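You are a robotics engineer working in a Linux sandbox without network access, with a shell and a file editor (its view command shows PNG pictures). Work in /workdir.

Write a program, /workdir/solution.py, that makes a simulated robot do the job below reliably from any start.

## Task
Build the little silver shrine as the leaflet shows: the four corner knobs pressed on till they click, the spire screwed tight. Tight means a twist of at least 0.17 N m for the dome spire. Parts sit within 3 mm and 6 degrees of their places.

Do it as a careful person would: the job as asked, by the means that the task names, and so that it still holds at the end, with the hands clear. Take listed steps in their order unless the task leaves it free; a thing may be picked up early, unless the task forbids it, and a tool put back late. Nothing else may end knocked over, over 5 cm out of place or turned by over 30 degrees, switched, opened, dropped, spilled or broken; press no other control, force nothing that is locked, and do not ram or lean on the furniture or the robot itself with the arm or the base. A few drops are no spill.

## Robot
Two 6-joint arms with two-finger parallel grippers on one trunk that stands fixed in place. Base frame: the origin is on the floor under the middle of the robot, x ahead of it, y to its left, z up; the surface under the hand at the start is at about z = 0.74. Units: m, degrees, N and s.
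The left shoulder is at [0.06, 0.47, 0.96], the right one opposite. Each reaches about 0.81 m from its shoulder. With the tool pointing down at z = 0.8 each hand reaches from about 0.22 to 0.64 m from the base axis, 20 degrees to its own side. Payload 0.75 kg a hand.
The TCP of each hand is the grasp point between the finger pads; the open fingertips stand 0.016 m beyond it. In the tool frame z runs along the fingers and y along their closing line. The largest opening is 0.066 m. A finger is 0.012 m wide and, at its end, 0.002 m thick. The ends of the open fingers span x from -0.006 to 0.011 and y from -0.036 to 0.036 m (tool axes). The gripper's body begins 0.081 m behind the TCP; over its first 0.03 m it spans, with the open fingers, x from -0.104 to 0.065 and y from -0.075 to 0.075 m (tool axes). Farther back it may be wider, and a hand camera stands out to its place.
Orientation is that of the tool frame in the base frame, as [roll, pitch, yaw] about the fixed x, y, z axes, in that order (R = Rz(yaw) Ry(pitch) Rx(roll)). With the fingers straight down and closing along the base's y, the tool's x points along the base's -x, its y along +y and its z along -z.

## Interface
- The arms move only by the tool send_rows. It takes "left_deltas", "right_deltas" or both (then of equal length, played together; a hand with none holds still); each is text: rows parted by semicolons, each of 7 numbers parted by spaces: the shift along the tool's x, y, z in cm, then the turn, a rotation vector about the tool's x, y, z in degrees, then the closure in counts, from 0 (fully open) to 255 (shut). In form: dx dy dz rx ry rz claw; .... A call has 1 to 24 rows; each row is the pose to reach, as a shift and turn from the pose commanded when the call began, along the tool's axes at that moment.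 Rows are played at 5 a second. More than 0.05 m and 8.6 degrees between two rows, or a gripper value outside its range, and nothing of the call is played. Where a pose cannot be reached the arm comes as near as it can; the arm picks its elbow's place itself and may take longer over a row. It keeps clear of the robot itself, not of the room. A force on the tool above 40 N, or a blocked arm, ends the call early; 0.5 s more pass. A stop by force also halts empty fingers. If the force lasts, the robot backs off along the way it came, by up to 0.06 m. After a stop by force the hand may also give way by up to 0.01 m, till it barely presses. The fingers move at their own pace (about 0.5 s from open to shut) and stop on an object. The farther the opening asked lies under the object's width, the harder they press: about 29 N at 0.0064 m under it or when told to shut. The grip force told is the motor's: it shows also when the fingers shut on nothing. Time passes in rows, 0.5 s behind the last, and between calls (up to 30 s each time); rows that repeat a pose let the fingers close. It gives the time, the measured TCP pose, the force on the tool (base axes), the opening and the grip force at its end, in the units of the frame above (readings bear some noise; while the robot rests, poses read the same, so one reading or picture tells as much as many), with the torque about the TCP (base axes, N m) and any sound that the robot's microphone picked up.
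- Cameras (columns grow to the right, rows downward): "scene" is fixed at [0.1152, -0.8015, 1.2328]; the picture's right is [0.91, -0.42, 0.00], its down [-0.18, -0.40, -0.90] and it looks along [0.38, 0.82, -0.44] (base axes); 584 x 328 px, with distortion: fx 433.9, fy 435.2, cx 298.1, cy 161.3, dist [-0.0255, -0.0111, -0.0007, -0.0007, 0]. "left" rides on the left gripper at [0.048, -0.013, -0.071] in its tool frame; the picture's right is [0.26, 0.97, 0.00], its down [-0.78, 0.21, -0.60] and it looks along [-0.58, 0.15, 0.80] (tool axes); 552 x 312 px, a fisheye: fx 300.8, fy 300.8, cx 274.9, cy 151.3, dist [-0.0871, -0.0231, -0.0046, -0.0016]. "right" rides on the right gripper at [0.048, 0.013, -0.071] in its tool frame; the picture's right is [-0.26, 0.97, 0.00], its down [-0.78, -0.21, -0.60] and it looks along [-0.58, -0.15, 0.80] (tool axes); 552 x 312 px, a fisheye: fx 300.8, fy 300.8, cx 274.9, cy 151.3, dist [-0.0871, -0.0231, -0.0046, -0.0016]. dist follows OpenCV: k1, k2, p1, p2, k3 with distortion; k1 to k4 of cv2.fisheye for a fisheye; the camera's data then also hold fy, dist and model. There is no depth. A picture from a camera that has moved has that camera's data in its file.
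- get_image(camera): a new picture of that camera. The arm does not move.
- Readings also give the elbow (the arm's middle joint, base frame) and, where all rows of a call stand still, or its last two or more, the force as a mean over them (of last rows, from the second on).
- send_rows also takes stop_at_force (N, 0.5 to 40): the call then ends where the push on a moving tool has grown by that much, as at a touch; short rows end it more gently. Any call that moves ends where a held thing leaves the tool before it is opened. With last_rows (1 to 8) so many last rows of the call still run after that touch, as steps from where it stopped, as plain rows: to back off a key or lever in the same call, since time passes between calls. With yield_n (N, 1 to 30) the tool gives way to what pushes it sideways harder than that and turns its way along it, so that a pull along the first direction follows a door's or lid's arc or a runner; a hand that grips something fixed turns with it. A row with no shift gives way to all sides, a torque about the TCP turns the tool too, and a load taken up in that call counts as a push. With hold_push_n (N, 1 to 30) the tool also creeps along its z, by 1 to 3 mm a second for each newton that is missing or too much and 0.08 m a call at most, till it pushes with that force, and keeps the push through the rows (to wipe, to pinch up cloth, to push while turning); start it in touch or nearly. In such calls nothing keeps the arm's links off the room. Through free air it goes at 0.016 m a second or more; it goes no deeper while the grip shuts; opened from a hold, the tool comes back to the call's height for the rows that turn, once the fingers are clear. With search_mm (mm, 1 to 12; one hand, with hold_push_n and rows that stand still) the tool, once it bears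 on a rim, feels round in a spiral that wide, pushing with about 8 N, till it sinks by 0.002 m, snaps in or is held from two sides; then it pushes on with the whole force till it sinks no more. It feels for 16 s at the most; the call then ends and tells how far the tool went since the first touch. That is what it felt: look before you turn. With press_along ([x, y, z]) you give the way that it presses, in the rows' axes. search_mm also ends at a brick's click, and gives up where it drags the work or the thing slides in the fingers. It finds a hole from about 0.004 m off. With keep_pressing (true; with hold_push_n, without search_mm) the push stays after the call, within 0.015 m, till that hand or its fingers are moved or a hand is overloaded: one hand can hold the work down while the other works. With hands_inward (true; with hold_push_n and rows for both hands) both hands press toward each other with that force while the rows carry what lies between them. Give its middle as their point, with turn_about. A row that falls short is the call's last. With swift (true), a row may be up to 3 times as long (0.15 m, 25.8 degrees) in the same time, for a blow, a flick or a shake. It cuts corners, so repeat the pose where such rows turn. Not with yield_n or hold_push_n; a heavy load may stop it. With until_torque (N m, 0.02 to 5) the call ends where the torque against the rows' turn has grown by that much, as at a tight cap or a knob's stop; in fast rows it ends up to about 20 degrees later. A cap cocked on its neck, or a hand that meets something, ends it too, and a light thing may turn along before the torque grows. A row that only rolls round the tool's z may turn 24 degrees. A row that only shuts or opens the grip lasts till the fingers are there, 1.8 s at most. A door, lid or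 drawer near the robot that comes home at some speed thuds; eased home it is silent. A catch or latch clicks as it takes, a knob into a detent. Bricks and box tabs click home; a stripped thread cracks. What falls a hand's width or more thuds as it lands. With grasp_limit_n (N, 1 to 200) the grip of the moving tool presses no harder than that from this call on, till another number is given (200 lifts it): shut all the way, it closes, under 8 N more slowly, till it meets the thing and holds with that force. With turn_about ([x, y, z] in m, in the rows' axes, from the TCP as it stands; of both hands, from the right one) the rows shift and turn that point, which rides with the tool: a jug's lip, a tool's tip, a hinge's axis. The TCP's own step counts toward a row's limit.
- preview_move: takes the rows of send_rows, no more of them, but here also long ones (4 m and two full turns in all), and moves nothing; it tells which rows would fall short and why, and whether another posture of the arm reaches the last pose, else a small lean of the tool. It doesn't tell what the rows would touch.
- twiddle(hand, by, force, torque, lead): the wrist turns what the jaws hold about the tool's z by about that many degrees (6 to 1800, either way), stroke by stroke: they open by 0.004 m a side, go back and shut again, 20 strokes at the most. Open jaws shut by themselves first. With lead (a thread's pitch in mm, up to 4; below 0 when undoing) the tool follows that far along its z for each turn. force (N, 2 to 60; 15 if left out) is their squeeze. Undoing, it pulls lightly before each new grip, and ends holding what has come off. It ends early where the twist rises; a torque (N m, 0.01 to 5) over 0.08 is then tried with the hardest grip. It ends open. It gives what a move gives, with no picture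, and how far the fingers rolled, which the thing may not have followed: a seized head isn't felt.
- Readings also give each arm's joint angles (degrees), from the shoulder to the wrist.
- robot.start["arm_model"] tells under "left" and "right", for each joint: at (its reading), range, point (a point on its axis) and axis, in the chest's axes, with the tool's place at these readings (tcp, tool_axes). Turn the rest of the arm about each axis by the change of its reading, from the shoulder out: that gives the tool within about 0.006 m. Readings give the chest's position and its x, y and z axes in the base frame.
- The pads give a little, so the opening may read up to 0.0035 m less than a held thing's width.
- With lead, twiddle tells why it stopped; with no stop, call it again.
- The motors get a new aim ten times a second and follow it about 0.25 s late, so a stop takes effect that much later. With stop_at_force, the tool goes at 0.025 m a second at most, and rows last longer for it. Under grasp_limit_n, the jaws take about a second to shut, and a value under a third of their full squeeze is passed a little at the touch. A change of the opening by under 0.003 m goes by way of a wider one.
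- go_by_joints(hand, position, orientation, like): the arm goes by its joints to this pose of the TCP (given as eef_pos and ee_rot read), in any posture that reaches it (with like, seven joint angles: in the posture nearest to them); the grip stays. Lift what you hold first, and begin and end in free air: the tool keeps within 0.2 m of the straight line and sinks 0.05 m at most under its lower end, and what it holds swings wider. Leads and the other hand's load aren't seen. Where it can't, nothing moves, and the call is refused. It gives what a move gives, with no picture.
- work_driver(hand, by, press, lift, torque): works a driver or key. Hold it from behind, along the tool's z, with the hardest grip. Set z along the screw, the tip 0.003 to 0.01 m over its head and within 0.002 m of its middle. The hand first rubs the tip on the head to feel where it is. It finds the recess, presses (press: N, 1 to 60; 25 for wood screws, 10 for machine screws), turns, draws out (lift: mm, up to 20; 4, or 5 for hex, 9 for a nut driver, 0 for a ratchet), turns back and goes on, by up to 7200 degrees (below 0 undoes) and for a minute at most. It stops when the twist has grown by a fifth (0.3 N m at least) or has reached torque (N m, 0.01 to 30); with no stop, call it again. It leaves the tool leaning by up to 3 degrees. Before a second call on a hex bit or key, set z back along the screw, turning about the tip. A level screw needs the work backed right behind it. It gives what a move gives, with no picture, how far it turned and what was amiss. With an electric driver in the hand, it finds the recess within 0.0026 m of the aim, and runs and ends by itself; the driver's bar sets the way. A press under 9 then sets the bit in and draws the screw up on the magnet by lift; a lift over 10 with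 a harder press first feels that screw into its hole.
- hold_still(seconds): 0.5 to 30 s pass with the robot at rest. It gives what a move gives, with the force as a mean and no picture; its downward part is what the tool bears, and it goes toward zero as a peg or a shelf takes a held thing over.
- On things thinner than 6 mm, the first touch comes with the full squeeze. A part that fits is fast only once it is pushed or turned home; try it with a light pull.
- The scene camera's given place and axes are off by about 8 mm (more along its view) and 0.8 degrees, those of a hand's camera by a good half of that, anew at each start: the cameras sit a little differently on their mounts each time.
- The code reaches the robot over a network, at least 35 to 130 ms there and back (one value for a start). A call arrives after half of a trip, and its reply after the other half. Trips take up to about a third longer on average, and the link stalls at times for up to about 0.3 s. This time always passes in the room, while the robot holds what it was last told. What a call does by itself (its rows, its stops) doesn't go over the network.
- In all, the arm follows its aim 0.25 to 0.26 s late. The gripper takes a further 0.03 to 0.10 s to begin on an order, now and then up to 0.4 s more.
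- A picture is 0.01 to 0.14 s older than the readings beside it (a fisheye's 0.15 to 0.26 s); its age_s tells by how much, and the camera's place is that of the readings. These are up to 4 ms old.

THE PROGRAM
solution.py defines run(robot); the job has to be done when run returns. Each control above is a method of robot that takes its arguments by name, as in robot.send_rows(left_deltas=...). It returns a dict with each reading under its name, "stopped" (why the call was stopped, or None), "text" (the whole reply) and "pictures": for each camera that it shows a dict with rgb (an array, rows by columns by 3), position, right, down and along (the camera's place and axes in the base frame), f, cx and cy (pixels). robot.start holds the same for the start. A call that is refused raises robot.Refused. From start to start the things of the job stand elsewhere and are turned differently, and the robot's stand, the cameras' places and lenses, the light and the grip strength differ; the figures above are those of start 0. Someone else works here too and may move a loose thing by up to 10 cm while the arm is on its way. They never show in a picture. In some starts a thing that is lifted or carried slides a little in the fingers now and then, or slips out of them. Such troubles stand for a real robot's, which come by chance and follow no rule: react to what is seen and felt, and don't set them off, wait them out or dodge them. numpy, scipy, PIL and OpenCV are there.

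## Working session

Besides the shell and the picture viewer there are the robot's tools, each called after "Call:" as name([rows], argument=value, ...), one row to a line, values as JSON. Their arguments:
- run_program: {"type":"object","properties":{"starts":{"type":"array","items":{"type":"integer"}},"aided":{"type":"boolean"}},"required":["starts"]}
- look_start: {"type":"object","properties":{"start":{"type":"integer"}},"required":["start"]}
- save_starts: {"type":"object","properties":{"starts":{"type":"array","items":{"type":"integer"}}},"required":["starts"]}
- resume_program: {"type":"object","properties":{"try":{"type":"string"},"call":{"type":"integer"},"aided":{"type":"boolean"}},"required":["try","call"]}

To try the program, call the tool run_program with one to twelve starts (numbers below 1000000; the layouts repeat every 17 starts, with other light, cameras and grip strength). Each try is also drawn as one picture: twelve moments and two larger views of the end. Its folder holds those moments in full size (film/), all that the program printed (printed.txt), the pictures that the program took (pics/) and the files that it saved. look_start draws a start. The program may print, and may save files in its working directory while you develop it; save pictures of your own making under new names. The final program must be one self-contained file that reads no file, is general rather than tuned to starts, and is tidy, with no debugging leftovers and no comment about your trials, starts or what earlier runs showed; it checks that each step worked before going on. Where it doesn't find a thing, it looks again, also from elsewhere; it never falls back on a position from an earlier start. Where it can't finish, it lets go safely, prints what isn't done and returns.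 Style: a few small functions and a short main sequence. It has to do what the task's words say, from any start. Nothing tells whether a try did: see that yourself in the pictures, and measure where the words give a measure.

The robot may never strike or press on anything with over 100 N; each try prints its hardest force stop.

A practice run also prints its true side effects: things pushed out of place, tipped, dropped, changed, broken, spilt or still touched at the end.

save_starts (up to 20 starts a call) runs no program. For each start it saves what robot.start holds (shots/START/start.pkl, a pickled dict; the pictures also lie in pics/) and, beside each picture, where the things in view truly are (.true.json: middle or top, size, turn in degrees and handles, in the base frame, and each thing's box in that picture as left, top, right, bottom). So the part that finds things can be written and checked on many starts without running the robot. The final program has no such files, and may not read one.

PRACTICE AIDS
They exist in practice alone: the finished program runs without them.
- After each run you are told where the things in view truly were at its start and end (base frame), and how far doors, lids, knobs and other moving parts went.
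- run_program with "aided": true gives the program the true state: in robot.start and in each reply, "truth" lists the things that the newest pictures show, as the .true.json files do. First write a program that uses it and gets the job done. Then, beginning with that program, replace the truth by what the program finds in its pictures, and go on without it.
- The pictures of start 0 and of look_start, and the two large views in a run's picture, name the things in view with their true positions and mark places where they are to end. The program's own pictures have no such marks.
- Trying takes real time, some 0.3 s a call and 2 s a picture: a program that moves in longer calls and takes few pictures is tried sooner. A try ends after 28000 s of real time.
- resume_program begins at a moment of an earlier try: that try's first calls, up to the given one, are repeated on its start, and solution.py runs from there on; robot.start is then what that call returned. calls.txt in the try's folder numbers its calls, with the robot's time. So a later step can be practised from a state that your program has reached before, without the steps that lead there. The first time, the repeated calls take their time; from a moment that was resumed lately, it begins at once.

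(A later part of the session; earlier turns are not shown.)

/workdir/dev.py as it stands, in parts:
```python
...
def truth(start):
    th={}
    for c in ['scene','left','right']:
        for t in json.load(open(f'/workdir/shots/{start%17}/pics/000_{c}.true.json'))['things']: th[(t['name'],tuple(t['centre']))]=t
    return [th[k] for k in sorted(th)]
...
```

View /workdir/start0/pics/000_scene.png

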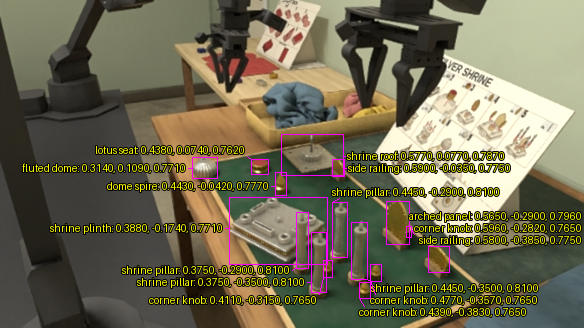

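```bash
cd /workdir && ls runs | tail -20 && ls runs/009_start5 | head -30 && python3 -c "
from dev import *
for t in truth(0): print(t)
" 2>&1 | cut -c1-260 | head -24
```

```text
006_start3
006_start38
006_start57
006_start76
006_start95
007_start10
007_start8
007_start9
008_start8
008_start9
009_start10
009_start11
009_start13
009_start16
009_start5
009_start7
009_start8
009_start9
010_start0
010_start1
calls.txt
dev.txt
film
film.png
log.pkl
p0000_left.png
p0000_right.png
p0000_scene.png
p0005_right.png
p0007_right.png
p0009_right.png
p0011_right.png
p0013_right.png
p0015_right.png
p0017_right.png
p0019_right.png
p0021_right.png
p0023_right.png
p0025_right.png
p0027_right.png
p0030_right.png
p0032_right.png
p0036_left.png
p0038_left.png
p0040_left.png
p0042_left.png
p0044_left.png
p0046_left.png
p0048_left.png
p0050_left.png
{'name': 'arched panel', 'centre': [0.565, -0.29, 0.796], 'size': [0.058, 0.004, 0.087], 'yaw': -90.0, 'tilt': 0, 'foot_top_z': [0.753, 0.84]}
{'name': 'corner knob', 'centre': [0.411, -0.315, 0.765], 'size': [0.016, 0.016, 0.027], 'yaw': -46.0, 'tilt': 0, 'foot_top_z': [0.752, 0.779], 'box': [340, -19, 355, -6]}
{'name': 'corner knob', 'centre': [0.439, -0.383, 0.765], 'size': [0.016, 0.016, 0.027], 'yaw': 126.0, 'tilt': 0, 'foot_top_z': [0.752, 0.779], 'box': [295, 8, 309, 21]}
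{'name': 'corner knob', 'centre': [0.477, -0.357, 0.765], 'size': [0.016, 0.016, 0.027], 'yaw': -80.0, 'tilt': 0, 'foot_top_z': [0.752, 0.779], 'box': [321, 30, 334, 44]}
{'name': 'corner knob', 'centre': [0.596, -0.282, 0.765], 'size': [0.016, 0.016, 0.027], 'yaw': -18.0, 'tilt': 0, 'foot_top_z': [0.752, 0.779]}
{'name': 'dome spire', 'centre': [0.443, -0.042, 0.777], 'size': [0.025, 0.025, 0.05], 'yaw': -155.0, 'tilt': 0, 'foot_top_z': [0.752, 0.802], 'box': [483, -3, 509, 24]}
{'name': 'fluted dome', 'centre': [0.314, 0.109, 0.771], 'size': [0.055, 0.055, 0.038], 'yaw': -149.0, 'tilt': 0, 'foot_top_z': [0.752, 0.79], 'box': [501, -33, 510, -22]}
{'name': 'lotus seat', 'centre': [0.438, 0.074, 0.762], 'size': [0.042, 0.042, 0.02], 'yaw': -141.0, 'tilt': 0, 'foot_top_z': [0.752, 0.772], 'box': [506, -6, 533, 34]}
{'name': 'shrine pillar', 'centre': [0.375, -0.35, 0.81], 'size': [0.019, 0.019, 0.114], 'yaw': -90.0, 'tilt': 0, 'foot_top_z': [0.753, 0.867], 'box': [307, -43, 337, -25]}
{'name': 'shrine pillar', 'centre': [0.375, -0.29, 0.81], 'size': [0.019, 0.019, 0.114], 'yaw': -90.0, 'tilt': 0, 'foot_top_z': [0.753, 0.867], 'box': [351, -51, 394, -26]}
{'name': 'shrine pillar', 'centre': [0.445, -0.35, 0.81], 'size': [0.019, 0.019, 0.114], 'yaw': -90.0, 'tilt': 0, 'foot_top_z': [0.753, 0.867], 'box': [320, 7, 352, 38]}
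{'name': 'shrine pillar', 'centre': [0.445, -0.29, 0.81], 'size': [0.019, 0.019, 0.114], 'yaw': -90.0, 'tilt': 0, 'foot_top_z': [0.753, 0.867], 'box': [363, 1, 403, 32]}
{'name': 'shrine plinth', 'centre': [0.388, -0.174, 0.771], 'size': [0.14, 0.138, 0.038], 'yaw': 116.0, 'tilt': 0, 'foot_top_z': [0.752, 0.79], 'box': [351, -101, 495, 41]}
{'name': 'shrine roof', 'centre': [0.577, 0.077, 0.787], 'size': [0.132, 0.112, 0.069], 'yaw': -91.0, 'tilt': 0, 'foot_top_z': [0.752, 0.821], 'box': [492, 22, 548, 112]}
{'name': 'side railing', 'centre': [0.58, -0.385, 0.775], 'size': [0.044, 0.004, 0.045], 'yaw': -90.0, 'tilt': 0, 'foot_top_z': [0.753, 0.798], 'box': [308, 104, 340, 120]}
{'name': 'side railing', 'centre': [0.59, -0.035, 0.775], 'size': [0.044, 0.004, 0.045], 'yaw': -90.0, 'tilt': 0, 'foot_top_z': [0.753, 0.798], 'box': [493, 79, 514, 95]}
```

```bash
cd /workdir && grep -v "#" runs/009_start9/dev.txt | cut -c1-170 | sed -n 28,260p
```

```text
[71]   trimmed [-0.24  0.16 15.58] [ 0.2   0.29 -0.1 ] [ 0.5 -0.5  2.3]
[72]   down [-0.52  0.36  2.21] [-1.1 -0.4  5.5] depth 9.0
[73]   home [-0.01  0.44  1.71] [-7.9 -7.2 14.6]
[74]   truth ([0.442, -0.092, 0.786], 26.0, 1, [0.776, 0.796])
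[75]   pressed [-0.11  0.39  1.81] [-3.5 -4.5  8.1] []
[76]   resync [-0.22  0.4   1.7 ] [-3.9 -5.8  2.4]
[80]   end truth ([0.442, -0.092, 0.786], 25.0, 0, [0.776, 0.796]) wanted [0.4448, -0.0899, 0.788]
[80] == arched panel cost 0.2 lean 0 width 4 t 136.7
[82]   seen 0.52 0.83 [ 1.34 -2.27 -0.17 -0.01  0.27 -0.67] ([0.515, -0.29, 0.796], -90.0, 0, [0.753, 0.84])
[88]   ease [ 1.3  -1.6   3.85] [0.51 0.16 1.17] [ 0.51 -0.84 -0.76]
[89]   shut 2.6 [10.7  3.3  1.4] [-0.01 -0.91 -0.76 -0.19 -0.12  0.18]
[92]   held 0.73 0.44 [-1.5   1.97 -0.19 -1.43 -0.76 -0.36] pt [0.93 0.52 9.07] open 2.8
[94]   held 0.38 0.44 [ 0.02 -0.04 -0.06  0.04  0.15  0.01] pt [0.8  0.52 9.  ] open 2.8
[94]   shrine 0.70 0.36 [ 0.49  1.77 -1.63  0.55  0.06  0.05] ([0.44, -0.087, 0.771], -169.0, 0, [0.752, 0.79])
[95]   above [-1.89  0.29 16.64]
[98]   trimmed [ 1.18  1.31 14.34] [-0.09 -0.48  0.24]
[100]   shrine 0.62 0.26 [-0.11 -0.43  0.43  0.17 -0.03  0.18] ([0.44, -0.087, 0.771], -169.0, 0, [0.752, 0.79])
[103]   trimmed [-0.83  0.16 13.15] [-0.59  0.09 -0.04] [-0.7  0.   1.3]
[104]   down [ 2.32  1.46 12.26] [ 1.6  2.1 17.3] depth 12.0
[105]   search [ 0.54  3.84 -0.82] [ 0.6 -0.2  6.1] ['the right tool went since the first touch: [-0.0011, 0.0024, -0.0128]']
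[106]   resync [ 0.44  3.63 -0.61] [-2.8 -4.1 -0.4]
[107]   truth ([0.45, -0.133, 0.821], -169.0, 3, [0.777, 0.864])
[108]   pressed [ 0.92  4.52 -0.79] [-4.3 -3.5  6.9] []
[109]   resync [ 0.85  3.97 -0.7 ] [-4.7 -3.4  1.1]
[113]   end truth ([0.45, -0.135, 0.82], -169.0, 0, [0.777, 0.864]) wanted [0.454, -0.1335, 0.8209]
[113] == side railing cost 3.2 lean 0 width 4 t 183.2
[115]   seen 0.72 1.00 [ 3.23  0.54 -0.04 -0.03 -0.99  0.93] ([0.53, -0.385, 0.775], -90.0, 0, [0.753, 0.798])
[118]   ease [ 0.14 -0.54  3.21] [ 0.14 -0.54  3.21] [ 2.13  0.58 -0.77]
[119]   shut 2.6 [-7.6 -3.2 10. ] [ 0.29  0.77 -1.12 -0.17  0.28 -0.16]
[122]   held 0.75 0.40 [ 0.62 -0.21 -0.89 -0.49 -0.08  0.43] pt [ 3.7  -0.44 11.8 ] open 2.5
[124]   held 0.31 0.40 [ 0.1  -0.09 -0.06 -0.03 -0.01  0.  ] pt [ 3.81 -0.54 11.75] open 2.5
[124]   shrine 0.72 0.33 [-0.79  0.44  0.55  0.1  -0.46 -0.2 ] ([0.441, -0.087, 0.771], -169.0, 0, [0.752, 0.79])
[125]   above [ 0.65 -0.31 21.53]
[127]   trimmed [ 0.27 -0.13 21.87] [-0.21 -0.24  0.35]
[129]   shrine 0.69 0.31 [ 0.38 -0.31  0.7  -0.08  0.12  0.14] ([0.441, -0.087, 0.771], -169.0, 0, [0.752, 0.79])
[129]   trimmed [-0.14  0.02 21.39] [-0.13 -0.36  0.2 ] [ 6.1  6.4 -0.4]
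[130]   down [-0.27  0.    0.97] [1.6 1.7 2.7] depth 12.0
[131]   truth ([0.491, -0.086, 0.802], -78.0, 2, [0.779, 0.825])
[132]   pressed [ 0.02  0.62 -1.51] [-0.2 -1.2  5.3] []
[133]   resync [-0.15  0.5  -1.32] [2.4 2.  0.1]
[137]   end truth ([0.491, -0.086, 0.799], -78.0, 0, [0.777, 0.822]) wanted [0.4956, -0.0828, 0.8022]
[137] TROUBLE side railing Trouble('no plan')
[140] == pillar cost 0.0 lean 0 width 16 t 218.2
[142]   seen 0.88 1.00 [ 2.2  -1.35  0.27  0.18  0.19  0.1 ] ([0.325, -0.29, 0.81], -90.0, 0, [0.753, 0.867])
[147]   ease [0.66 0.2  5.17] [ 0.13 -0.2   3.25] [0.84 0.15 1.75]
[148]   shut 13.7 [-1.3  0.1  8.7] [ 0.71  0.04  1.46  0.1  -0.19 -0.04]
[151]   held 0.67 0.49 [ 0.16 -0.13 -1.7  -0.1   0.24  0.02] pt [ 3.15 -0.26 10.05] open 13.7
[153]   held 0.46 0.49 [ 0.15  0.04  0.26 -0.04  0.11  0.01] pt [ 3.15 -0.28 10.31] open 13.7
[153]   shrine 0.62 0.31 [ 0.7  -0.19 -0.78  0.2   0.48  0.18] ([0.441, -0.087, 0.771], -169.0, 0, [0.752, 0.79])
[154]   above [-1.07  0.39 13.94]
[157]   trimmed [1.03 1.22 9.44] [ 0.19 -0.04 -0.1 ]
[159]   shrine 0.56 0.30 [ 0.33 -0.21 -0.23 -0.15  0.04  0.41] ([0.441, -0.087, 0.771], -169.0, 0, [0.752, 0.79])
[161]   trimmed [-0.12  0.11  8.82] [ 0.11  0.14 -0.13] [-5.1 -4.3  0.2]
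[162]   down [-0.35 -0.11 -1.1 ] [2.2 1.7 1.6] depth 10.0
[163]   truth ([0.495, -0.123, 0.835], -78.0, 1, [0.777, 0.892])
[164]   pressed [ 1.57  1.33 -2.08] [2.8 2.2 6.7] []
[165]   resync [ 1.36  1.22 -0.78] [-11.5  -8.9  -3.3]
[169]   end truth ([0.496, -0.123, 0.834], -77.0, 0, [0.777, 0.891]) wanted [0.5001, -0.1199, 0.8371]
[169] == pillar cost 0.0 lean 0 width 16 t 255.6
[171]   seen 0.86 1.00 [ 2.75 -1.57  0.22  0.2   0.26 -0.24] ([0.395, -0.35, 0.81], -90.0, 0, [0.753, 0.867])
[177]   ease [-1.53 -0.73  2.9 ] [-0.96 -0.91 -0.17] [1.02 0.13 0.32]
[178]   shut 13.2 [-6.7 -2.2  0. ] [ 1.18  0.52  0.65  0.06 -0.37 -0.26]
[181]   held 0.67 0.47 [ 0.5   0.08 -1.17 -0.2   0.24  0.01] pt [ 3.7  -0.19  9.14] open 13.2
[183]   held 0.49 0.47 [ 0.21 -0.08  0.29 -0.01  0.19 -0.02] pt [ 3.66 -0.3   9.43] open 13.2
[183]   shrine 0.60 0.47 [ 0.23  0.66  1.32 -0.96  0.25 -0.39] ([0.441, -0.087, 0.771], -169.0, 0, [0.752, 0.79])
[184]   above [-1.6  -2.01 14.39]
[187]   trimmed [-0.56 -1.33 12.59] [-0.3   0.23  0.2 ]
[189]   shrine 0.55 0.47 [ 0.13 -0.16  0.1  -0.09 -0.01 -0.09] ([0.441, -0.087, 0.771], -169.0, 0, [0.752, 0.79])
[192]   trimmed [-0.63 -0.77 11.52] [-0.2   0.24  0.29] [-0.7 -2.1  2.1]
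[193]   down [-0.11 -0.2   0.78] [1.2 1.4 3.4] depth 10.0
[194]   truth ([0.403, -0.14, 0.838], -63.0, 1, [0.781, 0.895])
[195]   pressed [ 1.17  1.16 -3.12] [0.8 0.5 6. ] []
[196]   resync [ 0.97  1.05 -3.12] [-3.4 -3.7 -2.1]
[200]   end truth ([0.404, -0.141, 0.834], -63.0, 0, [0.777, 0.891]) wanted [0.4086, -0.1375, 0.8385]
[200] == pillar cost 1.8 lean 16 width 16 t 295.4
[202]   seen 0.86 0.82 [ 2.82 -1.4   0.98  0.01  0.02  0.29] ([0.395, -0.29, 0.81], -90.0, 0, [0.753, 0.867])
[207]   ease [-0.66 -1.35  2.35] [-0.05 -0.26  1.08] [2.96 1.32 1.81]
[208]   shut 13.3 [-3.6 -1.7  2.3] [ 3.38  1.71  1.92  0.18 -0.49  0.2 ]
[211]   held 0.52 0.52 [ 0.86  0.47 -1.27 -0.53  0.78  0.17] pt [ 5.97 -0.27  9.85] open 13.3
[213]   held 0.59 0.52 [ 0.16 -0.51 -0.22  0.28 -0.05 -0.38] pt [ 6.19 -0.28  9.61] open 13.4
[213]   shrine 0.00 0.00 [ 0.  0.  0. -0. -0.  0.] ([0.441, -0.087, 0.771], -169.0, 0, [0.752, 0.79])
[214]   above [-0.84 -0.76 13.29]
[217]   trimmed [ 1.18 -0.63  8.88] [-0.26 -0.47 -0.02]
[219]   shrine 0.73 0.01 [-0.35 -0.46 -0.33 -0.01  0.02 -0.05] ([0.441, -0.087, 0.771], -169.0, 0, [0.752, 0.79])
[222]   trimmed [-1.76 -0.15  8.45] [-0.28  0.21 -0.03] [-4.9 -5.7  0.9]
[223]   down [-0.77 -0.15  0.06] [3.3 1.9 3.2] depth 10.0
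[224]   truth ([0.48, -0.049, 0.835], -63.0, 2, [0.778, 0.892])
[225]   pressed [ 0.79  1.56 -0.82] [1.9 0.9 7.1] []
[226]   resync [ 0.43  1.22 -0.62] [-7.7 -7.7 -3.3]
[230]   end truth ([0.481, -0.05, 0.834], -63.0, 0, [0.777, 0.891]) wanted [0.4852, -0.0464, 0.8371]
[230] == pillar cost 0.0 lean 0 width 16 t 334.6
[232]   seen 0.81 1.00 [ 2.76 -1.7   0.78  0.18  0.2  -0.09] ([0.325, -0.35, 0.81], -90.0, 0, [0.753, 0.867])
[235]   ease [-0.13 -0.33  4.27] [-0.13 -0.33  4.27] [-0.44 -0.12 -0.45]
[236]   shut 13.8 [ 0.2 -0.3  6.2] [-0.54 -0.36 -0.66  0.05  0.04 -0.2 ]
[239]   held 0.64 0.50 [-0.03 -0.06 -0.97 -0.15 -0.01  0.02] pt [ 2.04 -0.26  8.58] open 13.8
[241]   held 0.39 0.50 [ 0.1   0.13  0.24 -0.13  0.07  0.03] pt [ 2.04 -0.3   8.82] open 13.8
[241]   shrine 0.55 0.33 [-0.18  0.53  0.03  0.28  1.1   0.33] ([0.441, -0.087, 0.771], -169.0, 0, [0.752, 0.79])
[242]   above [ 0.76 -1.9  15.  ]
[245]   trimmed [ 0.08  0.62 12.05] [0.11 0.29 0.05]
[247]   shrine 0.59 0.30 [ 0.25  0.    0.05  0.13  0.14 -0.03] ([0.441, -0.087, 0.771], -169.0, 0, [0.752, 0.79])
[248]   trimmed [-0.42 -0.07 10.91] [-0.11  0.2   0.08] [0.8 1.3 3. ]
[249]   down [-0.53  0.35 -1.02] [1.6 1.7 2.5] depth 10.0
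[250]   truth ([0.39, -0.068, 0.836], -63.0, 1, [0.779, 0.893])
[251]   pressed [ 0.2   1.2  -2.81] [2.9 3.9 8.9] []
[252]   resync [-0.17  1.16 -2.41] [-6.6 -8.  -2.1]
[256]   end truth ([0.389, -0.069, 0.834], -62.0, 0, [0.777, 0.891]) wanted [0.3949, -0.0659, 0.8383]
[256] == relay roof left cost 0.1 lean 0 [410.06  78.88 752.     0.     0.     0.  ]
[260]   seen 0.73 0.63 [-2.67  3.21  1.19 -0.27 -0.02  0.74] ([0.475, 0.085, 0.787], -90.0, 0, [0.752, 0.821])
[266]   ease [-0.43  3.9   1.43] [ 0.92 -0.31 -0.95] [-0.34  1.28 -1.43]
[267]   shut 51.2 [-11.4   9.7   3.1] [-0.35  0.73 -1.45  0.17  0.02 -0.06]
[270]   held 0.69 0.53 [ 0.17  0.03 -0.37  0.24 -0.12 -0.01] pt [2.38 0.08 8.21] open 51.2
[273]   put [-0.39  1.06  2.03  0.08  0.16  0.26] [-0.4  0.4 20.4]
[277] == roof cost 4.2 lean 24 width 51 t 377.5
[279]   seen 0.74 0.67 [ 0.9  -3.72  2.91  0.12 -0.17 -0.15] ([0.408, 0.074, 0.787], 179.0, 0, [0.752, 0.821])
[283]   ease [-1.17 -3.38  0.7 ] [ 0.29 -0.52  0.61] [ 0.29 -0.52  0.31]
[284]   shut 51.0 [-5.6 -9.9  3.7] [ 0.21  0.12  0.67 -0.1   0.06  0.09]
[287]   held 0.67 0.59 [-0.14 -0.03 -0.02  0.08 -0.59  0.04] pt [ 2.34 -0.01 10.33] open 51.0
[289]   held 0.49 0.59 [0.09 0.12 0.05 0.06 0.06 0.04] pt [ 2.41  0.12 10.39] open 51.0
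[289]   shrine 0.00 0.00 [ 0.  0.  0. -0.  0.  0.] ([0.441, -0.087, 0.771], -169.0, 0, [0.752, 0.79])
[291]   held 0.53 0.59 [ 0.12 -0.06 -0.03 -0.06  0.08 -0.07] pt [ 2.52  0.06 10.37] open 51.0
[292]   above [-0.72  0.61 20.19]
[295]   trimmed [-0.38 -0.25 16.51] [-0.31  0.46  0.1 ]
[300]   trimmed [ 0.01  0.28 15.45] [-0.29  0.17  0.2 ] [ 0.6  0.4 -0.1]
[301]   down [-0.36 -0.89  2.78] [-0.2  0.1  0. ] depth 15.0
[302]   home [1.55 0.39 0.45] [2.9 1.7 8.5]
[303]   truth ([0.447, -0.093, 0.911], -168.0, 1, [0.876, 0.947])
[304]   pressed [1.34 0.48 0.45] [-2.9 -1.2  6.2] []
[305]   resync [1.13 0.45 0.44] [1.2 1.4 0.2]
[309]   end truth ([0.443, -0.095, 0.911], -169.0, 0, [0.876, 0.945]) wanted [0.4498, -0.0915, 0.9141]
[309] == corner knob cost 7.4 lean 8 width 16 t 451.2
[311]   seen 0.91 1.00 [ 2.61 -1.5   1.19  0.12 -0.06 -0.  ] ([0.446, -0.299, 0.765], 108.0, 0, [0.752, 0.779])
[316]   ease [-1.25 -0.79  3.7 ] [-0.24 -0.07  2.4 ] [-0.1  -0.28  0.36]
[317]   shut 14.0 [-3.6 -2.4  2.9] [ 0.45  0.01  0.48 -0.25  0.12 -0.1 ]
[320]   held 0.89 0.53 [-0.16 -0.16 -1.03 -0.74  0.16  0.1 ] pt [ 2.18 -0.28 12.86] open 14.0
[322]   held 0.95 0.52 [-0.23  0.    0.22 -0.14 -0.47  0.08] pt [ 2.02 -0.3  13.07] open 14.0
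[322]   shrine 0.64 0.50 [-1.69 -0.61 -1.38  0.92 -0.43  0.1 ] ([0.441, -0.087, 0.771], -169.0, 0, [0.752, 0.79])
[323]   above [ 0.33  0.25 14.83]
[323]   trimmed [ 0.33  0.25 14.83] [-0.18  0.17  0.34]
[325]   shrine 0.72 0.37 [-0.08 -0.1   0.19  0.09 -0.12 -0.12] ([0.441, -0.087, 0.771], -169.0, 0, [0.752, 0.79])
[325]   trimmed [ 0.38  0.37 14.66] [-0.26  0.29  0.47] [13.2  9.5  0.6]
[326]   down [0.58 0.36 1.47] [1.5 2.3 3.2] depth 10.5
[327]   truth ([0.497, -0.122, 0.896], 162.0, 1, [0.883, 0.91])
[328]   pressed [ 6.01  4.02 -0.91] [ 6.7  4.1 25.2] ['heard: snap']
[329]   resync [ 5.51  3.59 -0.76] [-10.6  -8.8  -2.3]
[333]   end truth ([0.496, -0.123, 0.895], 162.0, 0, [0.881, 0.908]) wanted [0.5013, -0.119, 0.8959]
[333] == corner knob cost 6.9 lean 0 width 16 t 493.0
[335]   seen 0.87 1.00 [ 1.33 -1.61  1.07 -0.08  0.05  0.03] ([0.287, -0.202, 0.765], 100.0, 0, [0.752, 0.779])
[341]   ease [ 1.05 -0.79  4.27] [0.29 0.69 2.35] [2.26 1.91 0.82]
[342]   shut 14.5 [-3.3 -4.5  2.7] [ 2.43  2.47  1.13  0.19 -0.57 -0.16]
[345]   held 0.83 0.57 [ 0.   -0.14 -0.96 -0.65  0.76 -0.01] pt [ 4.96 -0.24 13.33] open 14.5
[347]   held 0.71 0.58 [-0.11 -0.06  0.02  0.01 -0.52  0.02] pt [ 4.93 -0.3  13.35] open 14.5
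[347]   shrine 0.60 0.48 [-0.54  1.26  0.06  0.18  0.03 -0.2 ] ([0.441, -0.087, 0.771], -169.0, 0, [0.752, 0.79])
[348]   above [ 1.83  0.87 18.12]
[350]   trimmed [-0.08 -0.35 15.44] [-0.04  0.59  0.03]
[352]   shrine 0.56 0.44 [ 0.04 -0.12 -0.23 -0.03 -0.16 -0.13] ([0.441, -0.087, 0.771], -169.0, 0, [0.752, 0.79])
[352]   trimmed [ 0.09 -0.22 15.25] [-0.01  0.75  0.16] [1.8 1.8 3.3]
[353]   down [-0.03 -0.28  0.51] [2.7 1.3 4.2] depth 10.5
[354]   truth ([0.403, -0.141, 0.896], 102.0, 1, [0.882, 0.909])
[355]   pressed [ 3.13  2.47 -4.31] [ 2.3  2.  25.9] ['heard: snap']
[356]   resync [ 2.69  2.13 -4.22] [-4.8 -3.2 -1.6]
[360]   end truth ([0.404, -0.14, 0.894], 102.0, 0, [0.881, 0.908]) wanted [0.4086, -0.1374, 0.896]
[360] == corner knob cost 10.0 lean 16 width 16 t 535.7
[362]   seen 0.86 1.00 [ 1.74 -1.18  1.47 -0.01 -0.27  0.02] ([0.31, -0.255, 0.765], -94.0, 0, [0.752, 0.779])
[366]   ease [-2.11 -0.62  2.63] [-0.12 -0.25  2.28] [ 1.71 -0.07  0.56]
[367]   shut 14.6 [ 0.  -1.   2.5] [ 1.37  0.4   0.34  0.19 -0.55  0.1 ]
[370]   held 0.97 0.55 [-0.41 -0.31 -1.25 -0.47  0.77  0.13] pt [ 1.75 -0.38 12.91] open 14.6
[372]   held 0.90 0.56 [ 0.45  0.14 -0.35 -0.2   0.19  0.25] pt [ 2.18 -0.28 12.56] open 14.6
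[372]   shrine 0.81 0.16 [-0.26 -1.45 -0.1  -0.   -0.04  0.01] ([0.441, -0.087, 0.771], -169.0, 0, [0.752, 0.79])
[373]   above [-1.2  -0.28 14.32]
[376]   trimmed [-0.95  0.04 10.4 ] [0.06 0.42 0.05]
[378]   shrine 0.72 0.22 [ 0.1  -0.19  0.29 -0.08 -0.19  0.01] ([0.441, -0.087, 0.771], -169.0, 0, [0.752, 0.79])
[381]   trimmed [-0.09 -0.23  9.45] [0.01 0.55 0.1 ] [-7.7 -6.8 -0.3]
[382]   down [ 0.21 -0.22  0.55] [3.9 4.  4.9] depth 10.5
[383]   truth ([0.481, -0.051, 0.896], -121.0, 1, [0.882, 0.909])
[384]   pressed [ 5.09  6.37 -1.56] [ 7.1  6.1 24. ] ['heard: snap']
[385]   resync [ 4.62  6.24 -1.51] [-8.8 -7.8 -2.2]
[389]   end truth ([0.481, -0.05, 0.895], -119.0, 0, [0.881, 0.908]) wanted [0.4853, -0.0474, 0.8969]
[389] == corner knob cost 6.9 lean 0 width 16 t 578.9
[391]   seen 0.80 1.00 [ 2.79 -2.1   1.19  0.02  0.16  0.07] ([0.358, -0.325, 0.765], -87.0, 0, [0.752, 0.779])
[396]   ease [-0.01 -0.85  4.41] [ 0.28 -0.29  2.91] [2.89 0.64 0.9 ]
[397]   shut 14.2 [-3.7 -2.5  2.5] [ 3.5   1.18  0.84  0.03 -0.52 -0.16]
[400]   held 0.84 0.59 [ 0.46 -0.31 -0.72  0.29  1.   -0.  ] pt [ 5.73 -0.27 13.68] open 14.2
[402]   held 0.68 0.59 [-0.2  -0.01 -0.01  0.08 -0.42  0.01] pt [ 5.59 -0.27 13.67] open 14.2
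[402]   shrine 0.50 0.46 [ 0.66  0.59 -0.63 -0.24  0.22  0.55] ([0.441, -0.087, 0.771], -169.0, 0, [0.752, 0.79])
[403]   above [-0.8  -1.24 12.11]
[406]   trimmed [-0.57 -0.32  7.42] [0.08 0.4  0.05]
[408]   shrine 0.50 0.35 [ 0.55 -0.42 -0.03  0.09  0.02 -0.29] ([0.441, -0.087, 0.771], -169.0, 0, [0.752, 0.79])
[409]   trimmed [-0.46 -0.1   6.81] [0.05 0.16 0.04] [-0.2 -0.5  1.6]
[410]   down [-0.28  0.    1.9 ] [3.1 1.7 3.5] depth 10.5
[411]   truth ([0.389, -0.068, 0.897], -109.0, 0, [0.884, 0.911])
[412]   pressed [ 2.25  2.91 -2.36] [ 0.3 -0.1 23.1] ['heard: snap']
[413]   resync [ 1.61  2.05 -1.97] [-8.1 -9.5 -3. ]
[417]   end truth ([0.389, -0.068, 0.895], -108.0, 0, [0.881, 0.908]) wanted [0.3944, -0.0666, 0.8962]
[417] == dome cost 5.6 lean 8 width 57 t 618.7
[420]   seen 0.57 0.87 [-2.31 -1.68  1.58  0.43  0.08  0.17] ([0.29, 0.01, 0.771], 41.0, 0, [0.752, 0.79])
[426]   ease [-1.07 -3.48 -1.86] [ 0.77 -0.72 -1.83] [1.8  0.1  1.87]
[427]   shut 54.0 [-2.  -3.6  3.9] [ 1.76  0.1   1.86 -0.01 -0.24  0.08]
[430]   held 0.55 0.81 [ 0.51  0.12 -1.   -0.06  0.03  0.04] pt [ 1.6   0.11 11.08] open 54.0
[432]   held 0.58 0.81 [ 0.18 -0.05  0.01  0.03  0.31 -0.01] pt [ 1.73  0.07 11.1 ] open 54.0
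[432]   shrine 0.89 0.22 [-0.07  0.55  0.64  0.2   0.   -0.11] ([0.441, -0.087, 0.771], -169.0, 0, [0.752, 0.79])
[433]   above [ 0.91 -0.6  57.65]
[434]   trimmed [ 0.39  0.12 56.95] [ 0.2  -0.01 -0.24]
[436]   shrine 0.85 0.22 [-0.04  0.3   0.    0.07  0.01  0.01] ([0.441, -0.087, 0.771], -169.0, 0, [0.752, 0.79])
[436]   trimmed [ 0.44 -0.25 57.05] [ 0.12 -0.02 -0.25] [7.8 7.8 0.1]
[437]   down [ 0.38  0.02 39.38] [1.9 1.7 2.9] depth 49.0
[438]   home [2.23 1.5  0.02] [ 5.1  5.4 16.8]
[439]   truth ([0.445, -0.094, 0.915], -63.0, 0, [0.896, 0.934])
[440]   pressed [1.41 0.63 0.  ] [-1.8 -1.3  9. ] []
[441]   resync [ 1.07  0.5  -0.02] [-4.8 -4.6 -1.2]
[445]   end truth ([0.444, -0.094, 0.915], -63.0, 0, [0.896, 0.934]) wanted [0.4481, -0.0924, 0.9175]
[445] == spire cost 7.9 lean 8 width 25 t 664.4
[448]   seen 0.70 1.00 [-1.94 -1.74  0.33  0.41 -0.14  0.16] ([0.274, -0.096, 0.777], -14.0, 0, [0.752, 0.802])
[453]   ease [-0.29 -0.56  3.72] [ 0.42 -0.07  1.36] [1.2  0.76 0.72]
[454]   shut 23.4 [ 0.2 -0.9  7.2] [ 1.47  0.95  0.5  -0.18 -0.05  0.33]
[457]   held 0.89 0.63 [-0.15 -0.41 -1.7   0.32  0.97 -0.01] pt [ 1.09 -0.36 12.69] open 23.4
[460]   held 0.94 0.64 [ 0.07  0.05  0.26 -0.03 -0.31  0.02] pt [ 1.21 -0.32 12.95] open 23.4
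[460]   shrine 0.94 0.20 [ 0.79  0.21 -0.02 -0.   -0.16 -0.26] ([0.441, -0.087, 0.771], -169.0, 0, [0.752, 0.79])
[461]   above [ 1.48  1.18 21.12]
[463]   trimmed [-0.16  0.16 19.75] [ 0.14  0.03 -0.18]
[465]   shrine 0.97 0.18 [-0.17 -0.17 -0.06  0.02 -0.02 -0.04] ([0.441, -0.087, 0.771], -169.0, 0, [0.752, 0.79])
[465]   trimmed [ 0.02  0.39 19.9 ] [ 0.2   0.11 -0.13] [7.6 6.8 1.2]
[466]   down [1.19 1.   3.24] [-7.2 -6.2  2.4] depth 11.0
[467]   home [2.49 2.49 3.3 ] [ 4.3  3.6 19. ]
[468]   truth ([0.445, -0.093, 0.963], -169.0, 0, [0.938, 0.988])
[469]   twiddle [ 3.96  2.22 -3.9 ] [-3.6 -4.   1.3] it has come off its thread and is still held ['heard: pop, pop, pop', 'fingers rolled: 79.0', 'strokes: 2', 'stopped:
[470]   truth ([0.444, -0.09, 0.963], 107.0, 1, [0.938, 0.989]) ([0.441, -0.087, 0.771], -169.0, 0, [0.752, 0.79])
[475]   end truth ([0.444, -0.094, 0.963], 104.0, 0, [0.938, 0.988]) wanted [0.4486, -0.0929, 0.9614]
[476] done t 716.6
```

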